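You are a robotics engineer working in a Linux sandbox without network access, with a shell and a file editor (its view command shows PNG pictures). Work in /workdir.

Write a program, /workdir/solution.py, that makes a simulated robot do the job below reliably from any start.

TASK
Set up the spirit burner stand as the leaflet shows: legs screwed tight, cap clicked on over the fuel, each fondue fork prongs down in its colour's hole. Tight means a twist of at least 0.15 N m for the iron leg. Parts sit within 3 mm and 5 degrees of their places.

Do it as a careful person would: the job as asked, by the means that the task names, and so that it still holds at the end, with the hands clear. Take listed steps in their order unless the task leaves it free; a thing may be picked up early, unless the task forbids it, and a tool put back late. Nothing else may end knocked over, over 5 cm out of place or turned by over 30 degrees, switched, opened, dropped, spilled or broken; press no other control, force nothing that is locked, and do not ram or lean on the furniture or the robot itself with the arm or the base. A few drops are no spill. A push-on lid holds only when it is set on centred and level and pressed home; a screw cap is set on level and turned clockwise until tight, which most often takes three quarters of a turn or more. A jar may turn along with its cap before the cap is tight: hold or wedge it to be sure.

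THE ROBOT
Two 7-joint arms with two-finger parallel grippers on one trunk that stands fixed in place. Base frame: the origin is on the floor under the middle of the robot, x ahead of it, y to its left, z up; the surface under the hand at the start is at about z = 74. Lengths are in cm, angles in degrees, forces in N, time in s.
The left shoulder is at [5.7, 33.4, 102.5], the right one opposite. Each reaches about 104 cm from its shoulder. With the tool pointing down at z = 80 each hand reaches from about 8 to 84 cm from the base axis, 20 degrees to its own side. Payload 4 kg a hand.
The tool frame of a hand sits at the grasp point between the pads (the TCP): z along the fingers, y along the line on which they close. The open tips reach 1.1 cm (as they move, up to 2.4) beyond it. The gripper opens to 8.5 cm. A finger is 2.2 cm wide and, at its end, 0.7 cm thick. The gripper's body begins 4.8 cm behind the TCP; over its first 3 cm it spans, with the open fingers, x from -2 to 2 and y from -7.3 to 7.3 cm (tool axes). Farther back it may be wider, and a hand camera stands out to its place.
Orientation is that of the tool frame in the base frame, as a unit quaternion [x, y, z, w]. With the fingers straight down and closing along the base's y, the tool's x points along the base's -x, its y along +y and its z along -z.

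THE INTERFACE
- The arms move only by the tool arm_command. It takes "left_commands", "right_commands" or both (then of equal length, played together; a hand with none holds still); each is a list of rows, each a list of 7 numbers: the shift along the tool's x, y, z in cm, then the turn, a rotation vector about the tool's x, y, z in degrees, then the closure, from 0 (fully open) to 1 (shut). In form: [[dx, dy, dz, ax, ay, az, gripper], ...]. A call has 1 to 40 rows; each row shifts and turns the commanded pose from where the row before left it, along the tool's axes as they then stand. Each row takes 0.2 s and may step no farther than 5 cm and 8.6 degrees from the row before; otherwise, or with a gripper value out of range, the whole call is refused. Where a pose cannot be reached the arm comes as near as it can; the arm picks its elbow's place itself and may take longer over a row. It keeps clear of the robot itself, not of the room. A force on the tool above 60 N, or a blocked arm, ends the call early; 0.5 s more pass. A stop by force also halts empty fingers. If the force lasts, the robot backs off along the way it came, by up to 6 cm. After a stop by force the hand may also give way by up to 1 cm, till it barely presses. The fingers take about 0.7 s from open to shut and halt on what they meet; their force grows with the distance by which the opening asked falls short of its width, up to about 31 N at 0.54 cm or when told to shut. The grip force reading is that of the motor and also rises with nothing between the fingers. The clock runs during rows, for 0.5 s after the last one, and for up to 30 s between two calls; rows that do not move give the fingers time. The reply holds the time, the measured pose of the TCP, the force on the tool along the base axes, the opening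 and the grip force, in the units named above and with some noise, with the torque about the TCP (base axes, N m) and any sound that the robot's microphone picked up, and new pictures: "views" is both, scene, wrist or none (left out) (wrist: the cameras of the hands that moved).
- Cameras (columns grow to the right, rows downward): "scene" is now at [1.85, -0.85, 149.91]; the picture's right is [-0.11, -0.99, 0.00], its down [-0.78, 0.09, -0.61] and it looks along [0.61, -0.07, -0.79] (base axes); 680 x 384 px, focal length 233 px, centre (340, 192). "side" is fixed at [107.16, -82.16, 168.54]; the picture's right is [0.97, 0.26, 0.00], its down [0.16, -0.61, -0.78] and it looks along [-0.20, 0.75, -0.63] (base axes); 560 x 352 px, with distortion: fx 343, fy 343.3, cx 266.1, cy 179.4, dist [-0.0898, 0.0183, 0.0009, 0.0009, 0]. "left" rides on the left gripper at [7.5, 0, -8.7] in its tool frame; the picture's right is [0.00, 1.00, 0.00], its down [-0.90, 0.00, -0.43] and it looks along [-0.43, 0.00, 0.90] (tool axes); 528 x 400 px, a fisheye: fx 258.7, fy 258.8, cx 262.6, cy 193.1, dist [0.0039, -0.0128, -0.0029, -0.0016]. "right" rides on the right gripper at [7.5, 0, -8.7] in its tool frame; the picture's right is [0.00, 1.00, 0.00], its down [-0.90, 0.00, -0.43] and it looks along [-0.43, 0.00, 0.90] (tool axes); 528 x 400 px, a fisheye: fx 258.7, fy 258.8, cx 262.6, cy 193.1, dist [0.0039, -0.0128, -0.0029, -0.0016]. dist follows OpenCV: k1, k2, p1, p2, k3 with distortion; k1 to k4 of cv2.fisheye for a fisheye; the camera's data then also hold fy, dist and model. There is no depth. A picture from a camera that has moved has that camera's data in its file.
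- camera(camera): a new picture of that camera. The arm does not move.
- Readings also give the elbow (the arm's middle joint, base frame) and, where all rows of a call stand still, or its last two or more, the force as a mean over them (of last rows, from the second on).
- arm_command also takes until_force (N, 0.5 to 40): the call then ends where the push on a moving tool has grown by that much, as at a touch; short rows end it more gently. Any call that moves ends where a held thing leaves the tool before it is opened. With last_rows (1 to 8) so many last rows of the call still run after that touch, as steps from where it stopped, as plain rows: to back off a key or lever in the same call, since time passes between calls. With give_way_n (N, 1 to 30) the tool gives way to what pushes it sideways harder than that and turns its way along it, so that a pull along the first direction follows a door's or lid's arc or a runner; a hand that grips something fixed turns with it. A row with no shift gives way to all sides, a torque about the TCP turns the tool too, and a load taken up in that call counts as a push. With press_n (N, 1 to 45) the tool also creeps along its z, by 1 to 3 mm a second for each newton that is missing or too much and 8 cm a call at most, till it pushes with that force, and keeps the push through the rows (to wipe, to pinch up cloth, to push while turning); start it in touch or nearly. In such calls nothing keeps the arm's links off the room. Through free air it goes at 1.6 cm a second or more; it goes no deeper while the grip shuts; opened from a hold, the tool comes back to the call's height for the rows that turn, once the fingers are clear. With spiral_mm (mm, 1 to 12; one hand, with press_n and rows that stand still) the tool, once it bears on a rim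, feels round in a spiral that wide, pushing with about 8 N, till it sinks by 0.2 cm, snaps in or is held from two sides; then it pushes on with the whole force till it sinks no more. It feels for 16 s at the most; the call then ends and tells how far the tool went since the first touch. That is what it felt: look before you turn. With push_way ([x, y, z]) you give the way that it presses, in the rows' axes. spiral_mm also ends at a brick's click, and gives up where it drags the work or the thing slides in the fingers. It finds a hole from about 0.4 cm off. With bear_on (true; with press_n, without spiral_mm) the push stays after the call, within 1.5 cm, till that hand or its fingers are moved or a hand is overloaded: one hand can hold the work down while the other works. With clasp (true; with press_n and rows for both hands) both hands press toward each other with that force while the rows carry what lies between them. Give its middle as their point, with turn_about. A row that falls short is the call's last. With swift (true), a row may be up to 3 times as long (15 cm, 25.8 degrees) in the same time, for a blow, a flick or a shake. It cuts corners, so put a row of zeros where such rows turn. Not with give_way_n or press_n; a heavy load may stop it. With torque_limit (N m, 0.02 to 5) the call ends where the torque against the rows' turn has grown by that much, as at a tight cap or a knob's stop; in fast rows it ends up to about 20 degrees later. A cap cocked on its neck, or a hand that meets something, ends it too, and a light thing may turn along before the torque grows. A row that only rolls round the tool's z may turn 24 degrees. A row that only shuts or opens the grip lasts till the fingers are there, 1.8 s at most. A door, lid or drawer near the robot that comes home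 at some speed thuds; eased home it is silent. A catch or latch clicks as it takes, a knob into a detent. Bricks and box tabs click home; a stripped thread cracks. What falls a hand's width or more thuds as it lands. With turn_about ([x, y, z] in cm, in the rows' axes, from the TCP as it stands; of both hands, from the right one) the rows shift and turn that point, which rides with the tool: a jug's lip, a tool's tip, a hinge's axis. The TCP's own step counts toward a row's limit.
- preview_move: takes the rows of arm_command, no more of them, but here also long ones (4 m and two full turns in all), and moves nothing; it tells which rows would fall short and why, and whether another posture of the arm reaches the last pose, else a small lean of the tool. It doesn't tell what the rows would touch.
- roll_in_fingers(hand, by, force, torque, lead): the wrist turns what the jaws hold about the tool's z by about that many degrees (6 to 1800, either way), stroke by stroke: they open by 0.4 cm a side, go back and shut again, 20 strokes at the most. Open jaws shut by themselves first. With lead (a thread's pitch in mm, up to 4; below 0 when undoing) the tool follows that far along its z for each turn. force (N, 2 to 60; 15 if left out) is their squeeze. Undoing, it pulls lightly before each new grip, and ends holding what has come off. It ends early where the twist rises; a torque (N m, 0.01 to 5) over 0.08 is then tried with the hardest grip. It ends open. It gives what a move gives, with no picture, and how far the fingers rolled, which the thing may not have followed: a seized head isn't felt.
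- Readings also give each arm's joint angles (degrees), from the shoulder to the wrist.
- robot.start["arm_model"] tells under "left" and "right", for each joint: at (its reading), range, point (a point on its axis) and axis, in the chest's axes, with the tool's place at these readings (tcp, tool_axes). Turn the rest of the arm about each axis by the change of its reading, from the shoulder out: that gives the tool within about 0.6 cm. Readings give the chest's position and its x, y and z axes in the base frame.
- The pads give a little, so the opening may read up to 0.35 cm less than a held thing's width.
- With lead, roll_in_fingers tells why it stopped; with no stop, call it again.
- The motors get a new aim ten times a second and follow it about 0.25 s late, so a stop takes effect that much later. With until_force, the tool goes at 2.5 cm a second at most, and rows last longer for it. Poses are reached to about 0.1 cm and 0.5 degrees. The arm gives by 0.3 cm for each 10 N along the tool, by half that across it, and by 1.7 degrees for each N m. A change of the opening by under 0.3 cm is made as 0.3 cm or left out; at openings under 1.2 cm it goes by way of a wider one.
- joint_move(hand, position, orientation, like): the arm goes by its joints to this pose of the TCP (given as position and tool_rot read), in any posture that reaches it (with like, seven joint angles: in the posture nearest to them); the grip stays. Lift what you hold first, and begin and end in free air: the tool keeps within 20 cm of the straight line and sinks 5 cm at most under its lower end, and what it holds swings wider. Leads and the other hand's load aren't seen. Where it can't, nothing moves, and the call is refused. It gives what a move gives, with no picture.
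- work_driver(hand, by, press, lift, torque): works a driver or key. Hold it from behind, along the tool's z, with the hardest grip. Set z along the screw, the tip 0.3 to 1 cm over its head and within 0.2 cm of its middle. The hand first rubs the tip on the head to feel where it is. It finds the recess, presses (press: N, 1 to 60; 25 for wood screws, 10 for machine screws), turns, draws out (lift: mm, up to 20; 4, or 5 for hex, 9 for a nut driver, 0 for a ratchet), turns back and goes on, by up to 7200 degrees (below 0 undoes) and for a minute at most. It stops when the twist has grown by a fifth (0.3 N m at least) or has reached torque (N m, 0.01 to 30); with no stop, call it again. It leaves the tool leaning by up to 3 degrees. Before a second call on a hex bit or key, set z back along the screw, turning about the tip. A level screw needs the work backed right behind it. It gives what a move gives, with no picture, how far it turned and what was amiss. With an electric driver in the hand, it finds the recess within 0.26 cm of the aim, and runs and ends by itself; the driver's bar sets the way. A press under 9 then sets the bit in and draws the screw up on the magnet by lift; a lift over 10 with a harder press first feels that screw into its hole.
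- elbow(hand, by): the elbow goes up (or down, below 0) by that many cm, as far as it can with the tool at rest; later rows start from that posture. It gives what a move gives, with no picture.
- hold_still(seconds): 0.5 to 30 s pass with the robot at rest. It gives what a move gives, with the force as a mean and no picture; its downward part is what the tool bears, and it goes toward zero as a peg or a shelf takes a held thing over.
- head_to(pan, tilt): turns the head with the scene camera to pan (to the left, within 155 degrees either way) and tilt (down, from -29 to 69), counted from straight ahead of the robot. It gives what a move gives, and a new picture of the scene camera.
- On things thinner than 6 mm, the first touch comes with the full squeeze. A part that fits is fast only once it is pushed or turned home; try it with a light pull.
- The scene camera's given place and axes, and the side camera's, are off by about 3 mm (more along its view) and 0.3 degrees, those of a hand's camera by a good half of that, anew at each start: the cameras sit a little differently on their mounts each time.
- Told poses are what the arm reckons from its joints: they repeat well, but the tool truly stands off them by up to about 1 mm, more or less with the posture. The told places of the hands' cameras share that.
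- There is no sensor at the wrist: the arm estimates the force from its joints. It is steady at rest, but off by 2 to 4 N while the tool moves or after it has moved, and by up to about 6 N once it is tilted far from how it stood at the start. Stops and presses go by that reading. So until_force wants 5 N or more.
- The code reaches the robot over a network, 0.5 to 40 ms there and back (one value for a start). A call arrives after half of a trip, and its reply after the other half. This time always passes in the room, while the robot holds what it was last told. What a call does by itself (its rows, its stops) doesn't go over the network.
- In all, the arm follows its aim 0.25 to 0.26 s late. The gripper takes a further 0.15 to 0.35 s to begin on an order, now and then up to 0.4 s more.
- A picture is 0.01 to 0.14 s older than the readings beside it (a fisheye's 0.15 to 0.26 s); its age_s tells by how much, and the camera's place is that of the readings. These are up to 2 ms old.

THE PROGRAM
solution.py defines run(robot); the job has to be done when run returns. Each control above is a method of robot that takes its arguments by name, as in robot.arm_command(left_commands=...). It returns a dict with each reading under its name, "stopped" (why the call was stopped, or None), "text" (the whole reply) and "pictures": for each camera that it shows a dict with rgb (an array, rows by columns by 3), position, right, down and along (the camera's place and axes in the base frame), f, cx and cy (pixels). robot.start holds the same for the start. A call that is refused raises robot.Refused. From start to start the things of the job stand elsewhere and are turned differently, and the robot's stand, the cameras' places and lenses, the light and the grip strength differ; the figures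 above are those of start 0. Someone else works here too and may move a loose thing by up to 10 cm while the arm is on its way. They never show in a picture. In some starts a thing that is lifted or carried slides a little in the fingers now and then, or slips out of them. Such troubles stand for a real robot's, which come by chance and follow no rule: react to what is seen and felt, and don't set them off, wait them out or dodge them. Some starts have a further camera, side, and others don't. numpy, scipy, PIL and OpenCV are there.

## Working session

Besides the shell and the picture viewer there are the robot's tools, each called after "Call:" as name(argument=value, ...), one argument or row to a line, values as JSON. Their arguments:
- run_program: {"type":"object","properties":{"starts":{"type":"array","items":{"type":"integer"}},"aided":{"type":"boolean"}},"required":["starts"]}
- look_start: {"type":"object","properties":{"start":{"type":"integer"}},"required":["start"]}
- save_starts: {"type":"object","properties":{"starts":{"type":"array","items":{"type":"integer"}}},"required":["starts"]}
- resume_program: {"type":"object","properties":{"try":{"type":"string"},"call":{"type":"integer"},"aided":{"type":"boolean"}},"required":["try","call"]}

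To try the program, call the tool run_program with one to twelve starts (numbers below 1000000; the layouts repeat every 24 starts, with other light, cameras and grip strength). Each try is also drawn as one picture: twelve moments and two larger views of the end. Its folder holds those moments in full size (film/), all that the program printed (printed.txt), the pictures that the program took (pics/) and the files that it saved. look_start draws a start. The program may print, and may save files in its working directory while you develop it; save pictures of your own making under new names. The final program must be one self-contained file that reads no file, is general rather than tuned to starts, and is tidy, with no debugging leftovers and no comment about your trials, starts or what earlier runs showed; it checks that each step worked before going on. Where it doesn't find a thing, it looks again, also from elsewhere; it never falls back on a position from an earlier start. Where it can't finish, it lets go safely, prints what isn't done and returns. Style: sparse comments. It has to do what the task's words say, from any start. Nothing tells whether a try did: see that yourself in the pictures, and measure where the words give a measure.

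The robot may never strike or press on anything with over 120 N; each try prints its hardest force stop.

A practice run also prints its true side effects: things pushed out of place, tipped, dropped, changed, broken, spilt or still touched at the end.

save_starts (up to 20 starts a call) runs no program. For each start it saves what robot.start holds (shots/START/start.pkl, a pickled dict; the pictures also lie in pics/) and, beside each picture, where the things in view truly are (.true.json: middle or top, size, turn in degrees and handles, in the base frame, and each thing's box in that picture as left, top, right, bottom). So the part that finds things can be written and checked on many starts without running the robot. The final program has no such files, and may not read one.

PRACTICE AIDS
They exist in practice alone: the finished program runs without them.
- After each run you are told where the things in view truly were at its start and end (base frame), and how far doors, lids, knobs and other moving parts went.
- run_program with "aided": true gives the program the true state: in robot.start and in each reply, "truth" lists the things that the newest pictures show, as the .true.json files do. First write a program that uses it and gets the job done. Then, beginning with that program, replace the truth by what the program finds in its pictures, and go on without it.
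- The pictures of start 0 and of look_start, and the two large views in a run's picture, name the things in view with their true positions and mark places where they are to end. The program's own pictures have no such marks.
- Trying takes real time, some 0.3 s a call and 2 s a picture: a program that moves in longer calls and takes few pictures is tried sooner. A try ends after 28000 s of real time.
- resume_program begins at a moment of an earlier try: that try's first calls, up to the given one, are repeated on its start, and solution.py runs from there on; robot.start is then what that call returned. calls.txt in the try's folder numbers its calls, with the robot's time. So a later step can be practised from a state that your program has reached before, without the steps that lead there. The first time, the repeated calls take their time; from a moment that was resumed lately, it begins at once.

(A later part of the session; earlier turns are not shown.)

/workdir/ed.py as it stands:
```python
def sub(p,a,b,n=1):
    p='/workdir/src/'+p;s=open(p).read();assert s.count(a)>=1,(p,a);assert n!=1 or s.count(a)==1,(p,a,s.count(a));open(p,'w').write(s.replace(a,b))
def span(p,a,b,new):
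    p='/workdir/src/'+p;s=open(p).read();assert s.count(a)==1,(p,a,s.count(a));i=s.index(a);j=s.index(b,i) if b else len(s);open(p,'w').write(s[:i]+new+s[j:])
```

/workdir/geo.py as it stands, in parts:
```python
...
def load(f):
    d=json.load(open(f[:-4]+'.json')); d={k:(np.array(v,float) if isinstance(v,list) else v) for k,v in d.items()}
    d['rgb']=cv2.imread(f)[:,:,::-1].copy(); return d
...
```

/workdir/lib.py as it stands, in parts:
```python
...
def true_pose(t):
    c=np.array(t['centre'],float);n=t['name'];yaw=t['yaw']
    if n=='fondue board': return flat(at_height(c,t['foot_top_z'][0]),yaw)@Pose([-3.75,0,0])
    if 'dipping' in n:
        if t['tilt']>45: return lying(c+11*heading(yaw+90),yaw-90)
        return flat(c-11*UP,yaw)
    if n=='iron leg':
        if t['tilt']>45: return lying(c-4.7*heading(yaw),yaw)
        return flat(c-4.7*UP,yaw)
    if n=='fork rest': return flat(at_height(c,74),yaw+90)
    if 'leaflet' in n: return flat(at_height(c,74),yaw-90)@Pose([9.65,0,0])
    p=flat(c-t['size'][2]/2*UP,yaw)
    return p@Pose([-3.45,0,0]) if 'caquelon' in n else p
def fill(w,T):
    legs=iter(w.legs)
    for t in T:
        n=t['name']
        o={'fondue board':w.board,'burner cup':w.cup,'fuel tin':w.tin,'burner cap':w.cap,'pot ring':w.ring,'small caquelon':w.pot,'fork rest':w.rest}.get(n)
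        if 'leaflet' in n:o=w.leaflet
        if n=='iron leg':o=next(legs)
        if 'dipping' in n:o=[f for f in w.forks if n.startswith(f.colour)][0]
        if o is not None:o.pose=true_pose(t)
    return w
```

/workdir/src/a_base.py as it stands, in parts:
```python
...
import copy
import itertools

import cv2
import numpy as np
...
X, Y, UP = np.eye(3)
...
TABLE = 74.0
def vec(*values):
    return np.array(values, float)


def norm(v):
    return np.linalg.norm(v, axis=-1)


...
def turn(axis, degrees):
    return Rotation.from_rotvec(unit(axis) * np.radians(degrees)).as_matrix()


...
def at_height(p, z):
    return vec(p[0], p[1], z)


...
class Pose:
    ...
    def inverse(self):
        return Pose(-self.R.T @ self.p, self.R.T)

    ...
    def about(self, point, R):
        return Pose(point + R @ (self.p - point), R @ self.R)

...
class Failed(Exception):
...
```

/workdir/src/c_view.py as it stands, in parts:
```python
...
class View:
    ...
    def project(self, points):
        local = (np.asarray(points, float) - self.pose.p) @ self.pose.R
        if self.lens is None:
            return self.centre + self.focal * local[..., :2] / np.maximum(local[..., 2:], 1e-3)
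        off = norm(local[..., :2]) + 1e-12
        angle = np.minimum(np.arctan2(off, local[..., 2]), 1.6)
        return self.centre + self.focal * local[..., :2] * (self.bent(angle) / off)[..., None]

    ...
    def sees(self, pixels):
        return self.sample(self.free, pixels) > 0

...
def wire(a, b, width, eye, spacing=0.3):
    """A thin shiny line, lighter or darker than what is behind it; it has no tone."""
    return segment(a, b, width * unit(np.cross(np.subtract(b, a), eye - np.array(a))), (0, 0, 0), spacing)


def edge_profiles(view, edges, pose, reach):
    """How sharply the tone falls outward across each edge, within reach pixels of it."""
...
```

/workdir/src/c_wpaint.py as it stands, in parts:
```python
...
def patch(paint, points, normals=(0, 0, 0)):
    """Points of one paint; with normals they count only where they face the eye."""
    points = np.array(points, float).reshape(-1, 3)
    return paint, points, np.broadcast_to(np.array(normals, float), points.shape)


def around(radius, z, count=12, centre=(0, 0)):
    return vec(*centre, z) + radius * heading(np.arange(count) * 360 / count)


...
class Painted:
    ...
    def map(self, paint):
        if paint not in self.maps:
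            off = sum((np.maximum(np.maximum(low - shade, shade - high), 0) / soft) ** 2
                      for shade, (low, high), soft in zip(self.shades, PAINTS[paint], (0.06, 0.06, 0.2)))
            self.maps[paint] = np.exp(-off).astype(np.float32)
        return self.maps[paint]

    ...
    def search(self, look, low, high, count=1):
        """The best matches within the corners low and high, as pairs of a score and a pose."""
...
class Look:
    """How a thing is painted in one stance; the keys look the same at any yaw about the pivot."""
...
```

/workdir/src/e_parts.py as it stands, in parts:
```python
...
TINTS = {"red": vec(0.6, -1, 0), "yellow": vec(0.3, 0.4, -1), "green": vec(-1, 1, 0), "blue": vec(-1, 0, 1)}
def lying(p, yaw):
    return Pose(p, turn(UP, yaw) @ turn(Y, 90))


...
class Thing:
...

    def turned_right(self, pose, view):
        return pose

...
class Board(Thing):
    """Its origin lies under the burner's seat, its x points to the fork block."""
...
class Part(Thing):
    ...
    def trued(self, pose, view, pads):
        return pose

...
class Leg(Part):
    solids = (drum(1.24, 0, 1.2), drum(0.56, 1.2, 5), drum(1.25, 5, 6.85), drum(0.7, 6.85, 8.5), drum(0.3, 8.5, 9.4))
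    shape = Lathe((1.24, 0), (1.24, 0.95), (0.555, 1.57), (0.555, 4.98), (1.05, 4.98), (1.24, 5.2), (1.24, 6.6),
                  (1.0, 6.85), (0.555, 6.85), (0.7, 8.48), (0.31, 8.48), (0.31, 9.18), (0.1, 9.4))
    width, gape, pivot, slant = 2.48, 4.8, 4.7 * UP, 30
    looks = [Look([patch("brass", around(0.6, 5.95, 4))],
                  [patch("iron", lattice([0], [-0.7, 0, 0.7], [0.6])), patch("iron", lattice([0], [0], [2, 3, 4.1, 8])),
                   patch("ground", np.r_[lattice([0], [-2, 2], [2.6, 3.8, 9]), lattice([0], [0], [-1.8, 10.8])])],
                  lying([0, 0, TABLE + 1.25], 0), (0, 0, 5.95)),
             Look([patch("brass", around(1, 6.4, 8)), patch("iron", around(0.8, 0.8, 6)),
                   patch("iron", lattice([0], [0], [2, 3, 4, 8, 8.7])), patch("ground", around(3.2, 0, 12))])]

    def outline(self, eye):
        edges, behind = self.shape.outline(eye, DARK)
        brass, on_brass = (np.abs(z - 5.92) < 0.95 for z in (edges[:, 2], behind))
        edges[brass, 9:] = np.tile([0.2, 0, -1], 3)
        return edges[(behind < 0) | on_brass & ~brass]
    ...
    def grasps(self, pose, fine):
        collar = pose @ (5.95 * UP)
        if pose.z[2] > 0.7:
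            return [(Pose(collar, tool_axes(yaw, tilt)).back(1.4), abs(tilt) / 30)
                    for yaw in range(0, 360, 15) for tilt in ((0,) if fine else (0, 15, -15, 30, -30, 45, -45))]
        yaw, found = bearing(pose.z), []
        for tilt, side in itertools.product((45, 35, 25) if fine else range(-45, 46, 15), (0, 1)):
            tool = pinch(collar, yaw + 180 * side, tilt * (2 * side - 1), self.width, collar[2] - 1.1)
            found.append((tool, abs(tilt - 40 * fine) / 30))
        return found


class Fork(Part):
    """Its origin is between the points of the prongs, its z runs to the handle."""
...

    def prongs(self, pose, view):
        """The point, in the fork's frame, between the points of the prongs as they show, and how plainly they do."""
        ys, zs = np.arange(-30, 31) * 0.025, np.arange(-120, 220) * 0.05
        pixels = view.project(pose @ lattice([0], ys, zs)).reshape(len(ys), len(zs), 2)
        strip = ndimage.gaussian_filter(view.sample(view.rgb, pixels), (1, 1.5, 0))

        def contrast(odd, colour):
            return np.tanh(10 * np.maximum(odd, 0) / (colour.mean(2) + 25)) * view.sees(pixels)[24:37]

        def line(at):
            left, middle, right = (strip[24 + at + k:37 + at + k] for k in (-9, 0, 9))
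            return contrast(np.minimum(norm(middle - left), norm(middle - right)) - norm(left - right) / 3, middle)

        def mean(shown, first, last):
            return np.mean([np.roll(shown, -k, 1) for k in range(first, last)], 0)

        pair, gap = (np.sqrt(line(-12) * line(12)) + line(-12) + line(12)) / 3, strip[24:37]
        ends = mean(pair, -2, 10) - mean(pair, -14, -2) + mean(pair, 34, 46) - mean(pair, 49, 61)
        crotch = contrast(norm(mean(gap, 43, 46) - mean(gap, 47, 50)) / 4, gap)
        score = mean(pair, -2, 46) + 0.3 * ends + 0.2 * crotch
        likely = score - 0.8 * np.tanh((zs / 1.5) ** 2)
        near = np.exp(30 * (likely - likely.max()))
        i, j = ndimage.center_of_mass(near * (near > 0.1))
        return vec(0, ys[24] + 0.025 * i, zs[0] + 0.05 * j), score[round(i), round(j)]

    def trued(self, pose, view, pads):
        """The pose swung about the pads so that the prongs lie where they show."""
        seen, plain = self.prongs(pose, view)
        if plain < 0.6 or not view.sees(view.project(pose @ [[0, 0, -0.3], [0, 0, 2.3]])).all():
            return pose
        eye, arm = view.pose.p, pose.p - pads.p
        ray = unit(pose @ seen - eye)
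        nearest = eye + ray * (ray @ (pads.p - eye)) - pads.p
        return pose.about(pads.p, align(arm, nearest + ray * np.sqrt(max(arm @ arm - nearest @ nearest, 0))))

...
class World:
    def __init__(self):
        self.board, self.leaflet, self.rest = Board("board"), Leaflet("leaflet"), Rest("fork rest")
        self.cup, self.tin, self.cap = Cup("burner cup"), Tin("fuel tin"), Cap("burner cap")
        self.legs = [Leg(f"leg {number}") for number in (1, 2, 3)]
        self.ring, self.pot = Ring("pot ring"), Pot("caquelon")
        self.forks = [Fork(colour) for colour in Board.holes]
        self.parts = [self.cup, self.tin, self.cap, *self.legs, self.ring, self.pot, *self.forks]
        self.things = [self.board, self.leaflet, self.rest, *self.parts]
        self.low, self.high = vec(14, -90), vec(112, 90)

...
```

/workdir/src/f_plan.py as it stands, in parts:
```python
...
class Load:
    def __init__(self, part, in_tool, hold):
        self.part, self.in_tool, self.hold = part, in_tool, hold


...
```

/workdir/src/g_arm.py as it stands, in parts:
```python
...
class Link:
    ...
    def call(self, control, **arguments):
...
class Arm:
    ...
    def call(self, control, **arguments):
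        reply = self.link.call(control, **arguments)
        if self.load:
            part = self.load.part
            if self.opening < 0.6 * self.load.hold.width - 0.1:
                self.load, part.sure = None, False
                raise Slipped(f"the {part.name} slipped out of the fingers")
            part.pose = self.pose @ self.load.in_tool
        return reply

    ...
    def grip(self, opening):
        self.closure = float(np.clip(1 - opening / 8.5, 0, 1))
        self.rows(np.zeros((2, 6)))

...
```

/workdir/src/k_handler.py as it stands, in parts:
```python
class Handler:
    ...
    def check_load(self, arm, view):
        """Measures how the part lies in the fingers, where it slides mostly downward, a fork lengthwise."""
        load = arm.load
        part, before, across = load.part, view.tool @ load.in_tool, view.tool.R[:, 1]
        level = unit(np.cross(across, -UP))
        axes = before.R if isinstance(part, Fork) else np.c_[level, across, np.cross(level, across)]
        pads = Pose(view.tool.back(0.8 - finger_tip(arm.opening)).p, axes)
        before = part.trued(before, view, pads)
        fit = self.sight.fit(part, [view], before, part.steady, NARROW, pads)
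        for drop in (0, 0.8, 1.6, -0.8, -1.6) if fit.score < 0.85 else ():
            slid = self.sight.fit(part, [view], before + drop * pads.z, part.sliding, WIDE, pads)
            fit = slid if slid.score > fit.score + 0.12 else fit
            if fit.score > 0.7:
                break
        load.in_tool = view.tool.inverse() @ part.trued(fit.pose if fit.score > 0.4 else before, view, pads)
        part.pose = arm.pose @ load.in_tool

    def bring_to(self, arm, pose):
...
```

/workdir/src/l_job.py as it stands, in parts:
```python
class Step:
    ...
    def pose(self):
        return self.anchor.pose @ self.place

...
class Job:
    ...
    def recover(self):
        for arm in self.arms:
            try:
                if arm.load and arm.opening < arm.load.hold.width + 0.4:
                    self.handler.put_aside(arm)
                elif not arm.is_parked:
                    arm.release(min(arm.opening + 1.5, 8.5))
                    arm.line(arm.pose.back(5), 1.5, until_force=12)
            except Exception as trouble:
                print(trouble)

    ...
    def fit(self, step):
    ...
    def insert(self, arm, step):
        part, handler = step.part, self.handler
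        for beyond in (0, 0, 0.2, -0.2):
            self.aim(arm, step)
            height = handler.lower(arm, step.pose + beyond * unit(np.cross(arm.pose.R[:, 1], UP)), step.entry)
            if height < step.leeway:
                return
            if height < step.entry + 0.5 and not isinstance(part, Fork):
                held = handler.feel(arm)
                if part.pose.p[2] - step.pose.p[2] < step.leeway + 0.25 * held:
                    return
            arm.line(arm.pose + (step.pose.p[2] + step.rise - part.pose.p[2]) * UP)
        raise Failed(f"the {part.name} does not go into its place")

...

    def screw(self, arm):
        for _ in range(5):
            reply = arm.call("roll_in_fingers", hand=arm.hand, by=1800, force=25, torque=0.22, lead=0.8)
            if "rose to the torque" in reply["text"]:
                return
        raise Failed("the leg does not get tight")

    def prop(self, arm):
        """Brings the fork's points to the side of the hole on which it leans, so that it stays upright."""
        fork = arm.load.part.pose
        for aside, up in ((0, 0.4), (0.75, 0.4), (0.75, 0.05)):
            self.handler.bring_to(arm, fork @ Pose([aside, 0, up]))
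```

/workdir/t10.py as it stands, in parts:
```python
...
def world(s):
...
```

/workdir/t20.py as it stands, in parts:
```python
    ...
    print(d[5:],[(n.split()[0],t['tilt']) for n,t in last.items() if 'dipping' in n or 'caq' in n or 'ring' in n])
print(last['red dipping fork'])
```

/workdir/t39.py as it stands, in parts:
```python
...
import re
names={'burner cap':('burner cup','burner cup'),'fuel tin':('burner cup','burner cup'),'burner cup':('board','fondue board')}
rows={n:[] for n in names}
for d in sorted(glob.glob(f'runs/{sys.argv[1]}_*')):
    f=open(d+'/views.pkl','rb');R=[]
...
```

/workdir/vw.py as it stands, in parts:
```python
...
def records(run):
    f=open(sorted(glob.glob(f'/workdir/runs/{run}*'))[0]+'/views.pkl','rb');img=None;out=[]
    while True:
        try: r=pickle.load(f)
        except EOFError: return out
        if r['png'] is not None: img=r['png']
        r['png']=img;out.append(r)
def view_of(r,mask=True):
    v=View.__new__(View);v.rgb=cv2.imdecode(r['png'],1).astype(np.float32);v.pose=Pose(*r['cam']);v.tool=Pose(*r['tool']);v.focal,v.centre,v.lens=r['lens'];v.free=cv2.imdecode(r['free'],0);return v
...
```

```bash
cd /workdir && cat > /tmp/e3.py <<'E'
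from ed import *
span('e_parts.py','''    def turned_right(self, pose, view):
        """The lying pose, or its reverse about the handle''','''    def prongs(self, pose, view):''','''    def spun(self, pose, degrees=180):
        return pose.about(pose @ self.pivot, turn(pose.R[:, 0], degrees))

    def shaft(self, pose, view):
        """How plainly a shaft shows at about its place."""
        trials = [self.spun(pose, off) for off in range(-6, 7)]
        return max(np.median(edge_profiles(view, wire(3 * UP, 12 * UP, 0.42, trial.inverse() @ view.pose.p),
                                           trial, 2)[3], 0).max() for trial in trials)

    def turned_right(self, pose, view):
        """The lying pose or its reverse: as the fork is known to point or, if it is not, as its shaft shows."""
        known = self.sure and not self.stands
        return max((pose, self.spun(pose)), key=lambda trial: trial.z @ self.pose.z if known else self.shaft(trial, view))

    def in_view(self, pose, view):
        return view.sees(view.project(pose @ [[0, 0, -0.3], [0, 0, 2.3]])).all()

    def is_reversed(self, pose, view):
        return self.in_view(pose, view) and self.prongs(pose, view)[1] + 3 * self.shaft(pose, view) < 0.45

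''')
sub('e_parts.py','''        if plain < 0.6 or not view.sees(view.project(pose @ [[0, 0, -0.3], [0, 0, 2.3]])).all():''','''        if plain < 0.6 or not self.in_view(pose, view):''')
sub('k_handler.py','''        load.in_tool = view.tool.inverse() @ part.trued(fit.pose if fit.score > 0.4 else before, view, pads)
        part.pose = arm.pose @ load.in_tool
''','''        seen = part.trued(fit.pose if fit.score > 0.4 else before, view, pads)
        wrong_way = isinstance(part, Fork) and part.is_reversed(seen, view)
        load.in_tool = view.tool.inverse() @ (part.spun(seen) if wrong_way else seen)
        part.pose = arm.pose @ load.in_tool
        if wrong_way:
            raise Failed(f"the {part.name} is held the wrong way round")
''')
sub('f_plan.py','''        self.part, self.in_tool, self.hold = part, in_tool, hold
''','''        self.part, self.in_tool, self.hold, self.fast = part, in_tool, hold, False
''')
sub('g_arm.py','''        if self.load:
            part = self.load.part''','''        if self.load and not self.load.fast:
            part = self.load.part''')
sub('l_job.py','''                if arm.load and arm.opening < arm.load.hold.width + 0.4:''','''                if arm.load and not arm.load.fast:''')
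sub('l_job.py','''            if height < step.leeway:
                return
            if height < step.entry + 0.5 and''','''            if -0.5 < height < step.leeway:
                return
            if 0 < height < step.entry + 0.5 and''')
span('l_job.py','''    def screw(self, arm):''','''    def prop(self, arm):''','''    def screw(self, arm):
        """Turns the leg till it is tight; between bouts the fingers go back to the middle of its collar."""
        arm.load.fast, height = True, self.world.board.pose.p[2] + Board.studs[0, 2] + Leg.collar + 1.5
        for bout in range(5):
            text = arm.call("roll_in_fingers", hand=arm.hand, by=1800, force=25, torque=0.22, lead=0.8)["text"]
            slip = re.search(r"at about ([\\d.]+) N m", text)
            if "rose to the torque" in text or bout > 1 and slip and float(slip[1]) > 0.165:
                return
            if abs(arm.pose.p[2] - height) > 0.4:
                arm.grip(Leg.width + 0.8)
                arm.line(Pose(at_height(arm.pose.p, height), arm.pose.R), 0.5, until_force=9)
        raise Failed("the leg does not get tight")

''')
sub('e_parts.py','''    width, gape, pivot, slant = 2.48, 4.8, 4.7 * UP, 30''','''    width, gape, collar, pivot, slant = 2.48, 4.8, 5.95, 4.7 * UP, 30''')
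sub('e_parts.py','''        collar = pose @ (5.95 * UP)''','''        collar = pose @ (self.collar * UP)''')
sub('e_parts.py','''    looks = [Look([patch("brass", around(0.6, 5.95, 4))],''','''    looks = [Look([patch("brass", around(0.6, collar, 4))],''')
sub('e_parts.py','''lying([0, 0, TABLE + 1.25], 0), (0, 0, 5.95)),''','''lying([0, 0, TABLE + 1.25], 0), (0, 0, collar)),''')
sub('a_base.py','''import itertools
''','''import itertools
import re
''')
E
PYTHONPATH=. python /tmp/e3.py; grep -h "roll \[" runs/02[67]*/log.txt | grep -v "rose\|slip" | sed 's/.*, \([0-9.]*\)\] .*/\1/' | sort -g | tr '\n' ' '; cat > t40.py <<'E'
from vw import *
R=[r for r in pickle.load(open('/tmp/dir.pkl','rb')) if r['kind']=='fit']
F={c:Fork(c) for c in TINTS}
def one(i):
    r=R[i];v=view_of(r);f=F[r['name'].split()[0]];p=Pose(*r['pose'])
    return f.prongs(p,v)[1]+3*f.shaft(p,v) if f.in_view(p,v) else np.nan
from multiprocessing import Pool
E=np.array(Pool(2).map(one,range(len(R)),20));ok=np.array([r['right'] for r in R])
print(np.sort(E[ok])[:10],E[~ok])
E
python t40.py
```

```text
83.32 83.33 83.37 83.37 83.38 83.39 83.4 83.4 83.41 83.41 83.43 83.43 83.43 83.43 83.44 83.44 83.45 83.45 83.46 83.48 83.5 83.5 83.5 83.5 83.51 83.52 83.52 83.54 83.55 83.55 83.56 83.57 83.57 83.58 83.59 83.6 83.61 83.62 83.62 83.62 83.62 83.63 83.64 83.65 83.66 83.67 83.67 83.69 83.69 83.7 83.71 83.75 83.77 83.8 83.8 83.95 85.59 [0.911 0.933 0.941 1.01  1.06  1.097 1.158 1.169 1.224 1.257] [1.204 0.13  0.003 1.141 0.2   0.126 0.148 0.237 0.204]
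```

```bash
cd /workdir && sed -i 's/3 \* self.shaft(pose, view) < 0.45/3 * self.shaft(pose, view) < 0.5/' src/e_parts.py && cat > t41.py <<'E'
# locate scores against truth
from vw import *
import re
out=[]
for d in sorted(glob.glob(f'runs/{sys.argv[1]}_*')):
    f=open(d+'/views.pkl','rb');w=World();TH={t.name:t for t in w.things}
    while True:
        try: r=pickle.load(f)
        except EOFError: break
        if r['kind']!='locate' or not r['truth']: continue
        t=TH[r['name']];p=Pose(*r['pose'])
        key={'board':'fondue board','caquelon':'small caquelon'}.get(t.name,t.name.replace(' fork',' dipping fork'))
        key='iron leg' if isinstance(t,Leg) else key
        c=p@{Leg:4.7*UP,Fork:11*UP,Pot:vec(3.45,0,3.4),Board:vec(3.75,0,3.5)}.get(type(t),t.middle)
        e=min([norm(c-x['centre']) for x in r['truth'] if x['name']==key] or [99])
        out.append((d[5:],r['n'],t.name,round(r['score'],2),len(r['edges']),round(e,1)))
good=[o for o in out if o[5]<1];bad=[o for o in out if o[5]>=1]
print(len(good),len(bad))
print('good but low');[print('  ',o) for o in good if o[3]<.64 or o[4]<50]
print('bad but high');[print('  ',o) for o in bad if o[3]>=.5]
E
python t41.py '02[5-7]'
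```

```text
2691 97
good but low
   ('025_start0', 369, 'leg 1', np.float64(0.59), 110, np.float64(0.1))
   ('025_start0', 447, 'leg 2', np.float64(0.61), 109, np.float64(0.1))
   ('025_start0', 558, 'leg 3', np.float64(0.44), 107, np.float64(0.1))
   ('025_start0', 702, 'red fork', np.float64(0.48), 120, np.float64(0.3))
   ('025_start0', 705, 'red fork', np.float64(0.15), 136, np.float64(0.6))
   ('025_start0', 708, 'red fork', np.float64(0.01), 143, np.float64(0.8))
   ('025_start0', 923, 'yellow fork', np.float64(0.51), 120, np.float64(0.8))
   ('025_start0', 923, 'green fork', np.float64(0.38), 137, np.float64(0.7))
   ('025_start0', 926, 'blue fork', np.float64(0.22), 134, np.float64(0.8))
   ('025_start1', 360, 'leg 2', np.float64(0.47), 110, np.float64(0.1))
   ('025_start1', 417, 'leg 3', np.float64(0.61), 100, np.float64(0.1))
   ('025_start1', 1217, 'yellow fork', np.float64(0.44), 120, np.float64(0.7))
   ('025_start1', 1220, 'yellow fork', np.float64(0.52), 143, np.float64(0.2))
   ('025_start1', 1220, 'green fork', np.float64(0.38), 143, np.float64(0.6))
   ('025_start10', 748, 'green fork', np.float64(0.71), 17, np.float64(0.5))
   ('025_start10', 748, 'blue fork', np.float64(1.0), 15, np.float64(0.4))
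   ('025_start11', 332, 'leg 1', np.float64(0.56), 108, np.float64(0.1))
   ('025_start11', 410, 'leg 2', np.float64(0.59), 109, np.float64(0.1))
   ('025_start11', 667, 'red fork', np.float64(0.55), 146, np.float64(0.1))
   ('025_start11', 715, 'yellow fork', np.float64(0.62), 146, np.float64(0.1))
   ('025_start11', 762, 'green fork', np.float64(0.53), 146, np.float64(0.2))
   ('025_start11', 821, 'blue fork', np.float64(0.39), 142, np.float64(0.2))
   ('025_start13', 322, 'leg 1', np.float64(0.59), 123, np.float64(0.1))
   ('025_start13', 508, 'leg 3', np.float64(0.53), 107, np.float64(0.0))
   ('025_start13', 932, 'red fork', np.float64(0.49), 143, np.float64(0.3))
   ('025_start13', 935, 'red fork', np.float64(0.48), 120, np.float64(0.3))
   ('025_start13', 939, 'red fork', np.float64(0.34), 143, np.float64(0.2))
   ('025_start13', 942, 'red fork', np.float64(0.12), 145, np.float64(0.7))
   ('025_start13', 968, 'yellow fork', np.float64(0.4), 123, np.float64(0.3))
   ('025_start13', 971, 'yellow fork', np.float64(0.3), 145, np.float64(0.1))
   ('025_start13', 979, 'yellow fork', np.float64(0.33), 144, np.float64(0.2))
   ('025_start13', 989, 'red fork', np.float64(0.44), 143, np.float64(0.3))
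   ('025_start13', 992, 'red fork', np.float64(0.42), 121, np.float64(0.4))
   ('025_start13', 996, 'red fork', np.float64(0.33), 143, np.float64(0.2))
   ('025_start13', 999, 'red fork', np.float64(0.14), 145, np.float64(0.8))
   ('025_start13', 1031, 'blue fork', np.float64(0.29), 124, np.float64(0.1))
   ('025_start13', 1034, 'blue fork', np.float64(0.63), 144, np.float64(0.1))
   ('025_start14', 202, 'leg 1', np.float64(1.0), 13, np.float64(0.1))
   ('025_start14', 317, 'leg 2', np.float64(0.5), 105, np.float64(0.5))
   ('025_start14', 463, 'leg 3', np.float64(0.6), 109, np.float64(0.1))
   ('025_start14', 823, 'yellow fork', np.float64(0.12), 120, np.float64(0.9))
   ('025_start14', 826, 'yellow fork', np.float64(0.3), 135, np.float64(0.6))
   ('025_start14', 829, 'yellow fork', np.float64(0.55), 142, np.float64(0.3))
   ('025_start4', 296, 'leg 1', np.float64(0.56), 108, np.float64(0.1))
   ('025_start4', 390, 'leg 2', np.float64(0.63), 107, np.float64(0.1))
   ('025_start4', 522, 'pot ring', np.float64(0.63), 141, np.float64(0.1))
   ('025_start4', 837, 'red fork', 0.0, 9, np.float64(0.8))
   ('025_start4', 844, 'red fork', np.float64(0.31), 144, np.float64(0.1))
   ('025_start4', 847, 'red fork', np.float64(0.4), 136, np.float64(0.2))
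   ('025_start4', 871, 'yellow fork', np.float64(0.43), 120, np.float64(0.7))
   ('025_start4', 874, 'yellow fork', np.float64(0.27), 137, np.float64(0.9))
   ('025_start4', 877, 'yellow fork', np.float64(0.11), 143, np.float64(0.8))
   ('025_start4', 885, 'blue fork', np.float64(0.45), 137, np.float64(0.5))
   ('025_start4', 888, 'blue fork', np.float64(0.42), 143, np.float64(0.2))
   ('025_start4', 897, 'red fork', 0.0, 7, np.float64(0.7))
   ('025_start4', 904, 'red fork', np.float64(0.06), 144, np.float64(0.8))
   ('025_start4', 935, 'yellow fork', np.float64(0.48), 120, np.float64(0.9))
   ('025_start4', 938, 'yellow fork', np.float64(0.23), 137, np.float64(0.9))
   ('025_start9', 267, 'leg 1', np.float64(0.58), 107, np.float64(0.1))
   ('025_start9', 319, 'leg 2', np.float64(0.76), 25, np.float64(0.2))
   ('025_start9', 462, 'leg 3', np.float64(0.51), 108, np.float64(0.1))
   ('025_start9', 879, 'red fork', np.float64(0.26), 120, np.float64(0.9))
   ('025_start9', 883, 'green fork', np.float64(0.51), 144, np.float64(0.2))
   ('025_start9', 883, 'blue fork', np.float64(0.47), 143, np.float64(0.2))
   ('025_start9', 891, 'blue fork', np.float64(0.04), 144, np.float64(0.8))
   ('025_start9', 894, 'blue fork', np.float64(0.33), 145, np.float64(0.2))
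   ('025_start9', 906, 'green fork', np.float64(0.5), 144, np.float64(0.3))
   ('026_start1', 344, 'leg 2', np.float64(0.52), 106, np.float64(0.1))
   ('026_start1', 461, 'leg 3', np.float64(0.57), 110, np.float64(0.1))
   ('026_start16', 528, 'caquelon', np.float64(0.45), 103, np.float64(0.1))
   ('026_start16', 805, 'blue fork', np.float64(1.0), 22, np.float64(0.3))
   ('026_start19', 102, 'burner cup', np.float64(0.63), 114, np.float64(0.3))
   ('026_start20', 204, 'leg 1', np.float64(0.63), 105, np.float64(0.1))
   ('026_start20', 557, 'leg 3', np.float64(0.45), 107, np.float64(0.1))
   ('026_start20', 944, 'yellow fork', np.float64(0.92), 48, np.float64(0.1))
   ('026_start20', 944, 'green fork', np.float64(1.0), 19, np.float64(0.2))
   ('026_start21', 156, 'burner cup', np.float64(0.45), 122, np.float64(0.4))
   ('026_start21', 364, 'leg 1', np.float64(0.49), 109, np.float64(0.1))
   ('026_start21', 447, 'leg 2', np.float64(0.49), 109, np.float64(0.1))
   ('026_start21', 891, 'blue fork', 0.0, 4, np.float64(0.9))
   ('026_start22', 266, 'leg 1', np.float64(0.63), 107, np.float64(0.2))
   ('026_start22', 347, 'leg 2', np.float64(0.58), 107, np.float64(0.0))
   ('026_start22', 513, 'caquelon', np.float64(0.52), 110, np.float64(0.1))
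   ('026_start23', 31, 'burner cup', np.float64(0.56), 108, np.float64(0.4))
   ('026_start23', 201, 'fuel tin', np.float64(0.47), 60, np.float64(0.3))
   ('026_start23', 524, 'leg 3', np.float64(0.62), 109, np.float64(0.1))
   ('026_start23', 580, 'caquelon', np.float64(0.58), 141, np.float64(0.2))
   ('026_start23', 583, 'caquelon', np.float64(0.5), 127, np.float64(0.1))
   ('026_start23', 829, 'blue fork', 0.0, 5, np.float64(0.7))
   ('026_start9', 309, 'leg 1', np.float64(0.58), 110, np.float64(0.1))
   ('026_start9', 441, 'leg 3', np.float64(0.6), 105, np.float64(0.1))
   ('027_start12', 221, 'leg 1', np.float64(0.52), 105, np.float64(0.2))
   ('027_start12', 367, 'leg 2', np.float64(0.63), 108, np.float64(0.1))
   ('027_start12', 384, 'leg 3', np.float64(0.63), 106, np.float64(0.1))
   ('027_start12', 454, 'leg 3', np.float64(0.6), 100, np.float64(0.1))
   ('027_start12', 597, 'caquelon', np.float64(0.62), 151, np.float64(0.5))
   ('027_start16', 361, 'leg 2', np.float64(0.59), 109, np.float64(0.1))
   ('027_start16', 497, 'caquelon', np.float64(0.63), 129, np.float64(0.1))
   ('027_start16', 500, 'caquelon', np.float64(0.48), 103, np.float64(0.1))
   ('027_start2', 283, 'leg 2', 0.0, 0, np.float64(0.1))
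   ('027_start2', 860, 'green fork', np.float64(1.0), 27, np.float64(0.1))
   ('027_start20', 419, 'leg 3', np.float64(0.56), 107, np.float64(0.2))
   ('027_start23', 146, 'fuel tin', np.float64(0.55), 60, np.float64(0.3))
   ('027_start5', 684, 'leg 3', np.float64(0.53), 55, np.float64(0.9))
   ('027_start5', 743, 'pot ring', np.float64(0.63), 136, np.float64(0.2))
   ('027_start7', 376, 'leg 1', np.float64(0.61), 116, np.float64(0.1))
   ('027_start9', 310, 'leg 1', np.float64(0.56), 109, np.float64(0.1))
   ('027_start9', 322, 'leg 2', 0.0, 0, np.float64(0.1))
   ('027_start9', 523, 'leg 3', np.float64(0.52), 107, np.float64(0.1))
bad but high
   ('025_start0', 696, 'red fork', np.float64(0.73), 122, np.float64(1.9))
   ('025_start0', 721, 'red fork', np.float64(0.68), 120, np.float64(1.8))
   ('025_start0', 914, 'red fork', np.float64(0.82), 120, np.float64(2.1))
   ('025_start1', 1223, 'green fork', np.float64(0.7), 120, np.float64(1.6))
   ('025_start11', 808, 'blue fork', np.float64(0.64), 146, np.float64(2.1))
   ('025_start11', 831, 'blue fork', np.float64(0.84), 134, np.float64(1.5))
   ('025_start11', 852, 'blue fork', np.float64(0.81), 128, np.float64(1.3))
   ('025_start11', 867, 'blue fork', np.float64(0.84), 129, np.float64(1.9))
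   ('025_start11', 873, 'blue fork', np.float64(0.59), 68, np.float64(11.2))
   ('025_start11', 886, 'blue fork', np.float64(0.54), 153, np.float64(11.4))
   ('025_start11', 900, 'blue fork', np.float64(0.72), 65, np.float64(12.5))
   ('025_start11', 915, 'blue fork', np.float64(0.86), 66, np.float64(12.4))
   ('025_start11', 930, 'blue fork', np.float64(0.65), 40, np.float64(12.4))
   ('025_start13', 965, 'red fork', np.float64(0.7), 120, np.float64(1.7))
   ('025_start13', 1020, 'red fork', np.float64(0.7), 120, np.float64(1.7))
   ('025_start13', 1023, 'yellow fork', np.float64(0.86), 126, np.float64(1.4))
   ('025_start13', 1031, 'green fork', np.float64(0.82), 120, np.float64(1.1))
   ('025_start4', 868, 'red fork', np.float64(0.72), 120, np.float64(1.6))
   ('025_start4', 881, 'green fork', np.float64(0.58), 143, np.float64(1.7))
   ('025_start4', 929, 'blue fork', np.float64(0.8), 120, np.float64(1.5))
   ('025_start4', 932, 'red fork', np.float64(0.65), 120, np.float64(1.6))
   ('025_start4', 945, 'green fork', np.float64(0.61), 143, np.float64(1.7))
   ('025_start4', 952, 'blue fork', np.float64(0.7), 120, np.float64(1.2))
   ('025_start9', 921, 'blue fork', np.float64(0.86), 120, np.float64(1.0))
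   ('026_start16', 800, 'blue fork', np.float64(0.69), 122, np.float64(1.1))
   ('026_start21', 152, 'burner cup', np.float64(0.58), 142, np.float64(2.2))
   ('026_start22', 31, 'yellow fork', np.float64(0.88), 148, np.float64(2.7))
   ('026_start23', 147, 'fuel tin', np.float64(0.92), 60, np.float64(1.9))
   ('027_start17', 774, 'yellow fork', np.float64(0.85), 151, np.float64(13.4))
   ('027_start17', 781, 'yellow fork', np.float64(1.0), 153, np.float64(13.0))
   ('027_start17', 784, 'yellow fork', np.float64(0.92), 129, np.float64(13.0))
   ('027_start17', 787, 'yellow fork', np.float64(0.97), 103, np.float64(13.0))
   ('027_start17', 901, 'yellow fork', np.float64(0.74), 150, np.float64(13.1))
   ('027_start17', 907, 'yellow fork', np.float64(0.9), 153, np.float64(13.1))
   ('027_start17', 910, 'yellow fork', np.float64(0.88), 129, np.float64(13.1))
   ('027_start17', 913, 'yellow fork', np.float64(0.88), 103, np.float64(13.1))
   ('027_start17', 982, 'yellow fork', np.float64(0.94), 132, np.float64(1.8))
   ('027_start20', 781, 'blue fork', np.float64(0.76), 141, np.float64(12.9))
   ('027_start20', 794, 'blue fork', np.float64(0.84), 153, np.float64(13.1))
   ('027_start20', 797, 'blue fork', np.float64(0.74), 129, np.float64(13.0))
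   ('027_start20', 800, 'blue fork', np.float64(0.74), 103, np.float64(13.0))
   ('027_start23', 375, 'leg 1', np.float64(0.71), 41, np.float64(5.2))
   ('027_start23', 468, 'leg 1', np.float64(0.52), 42, np.float64(20.3))
```

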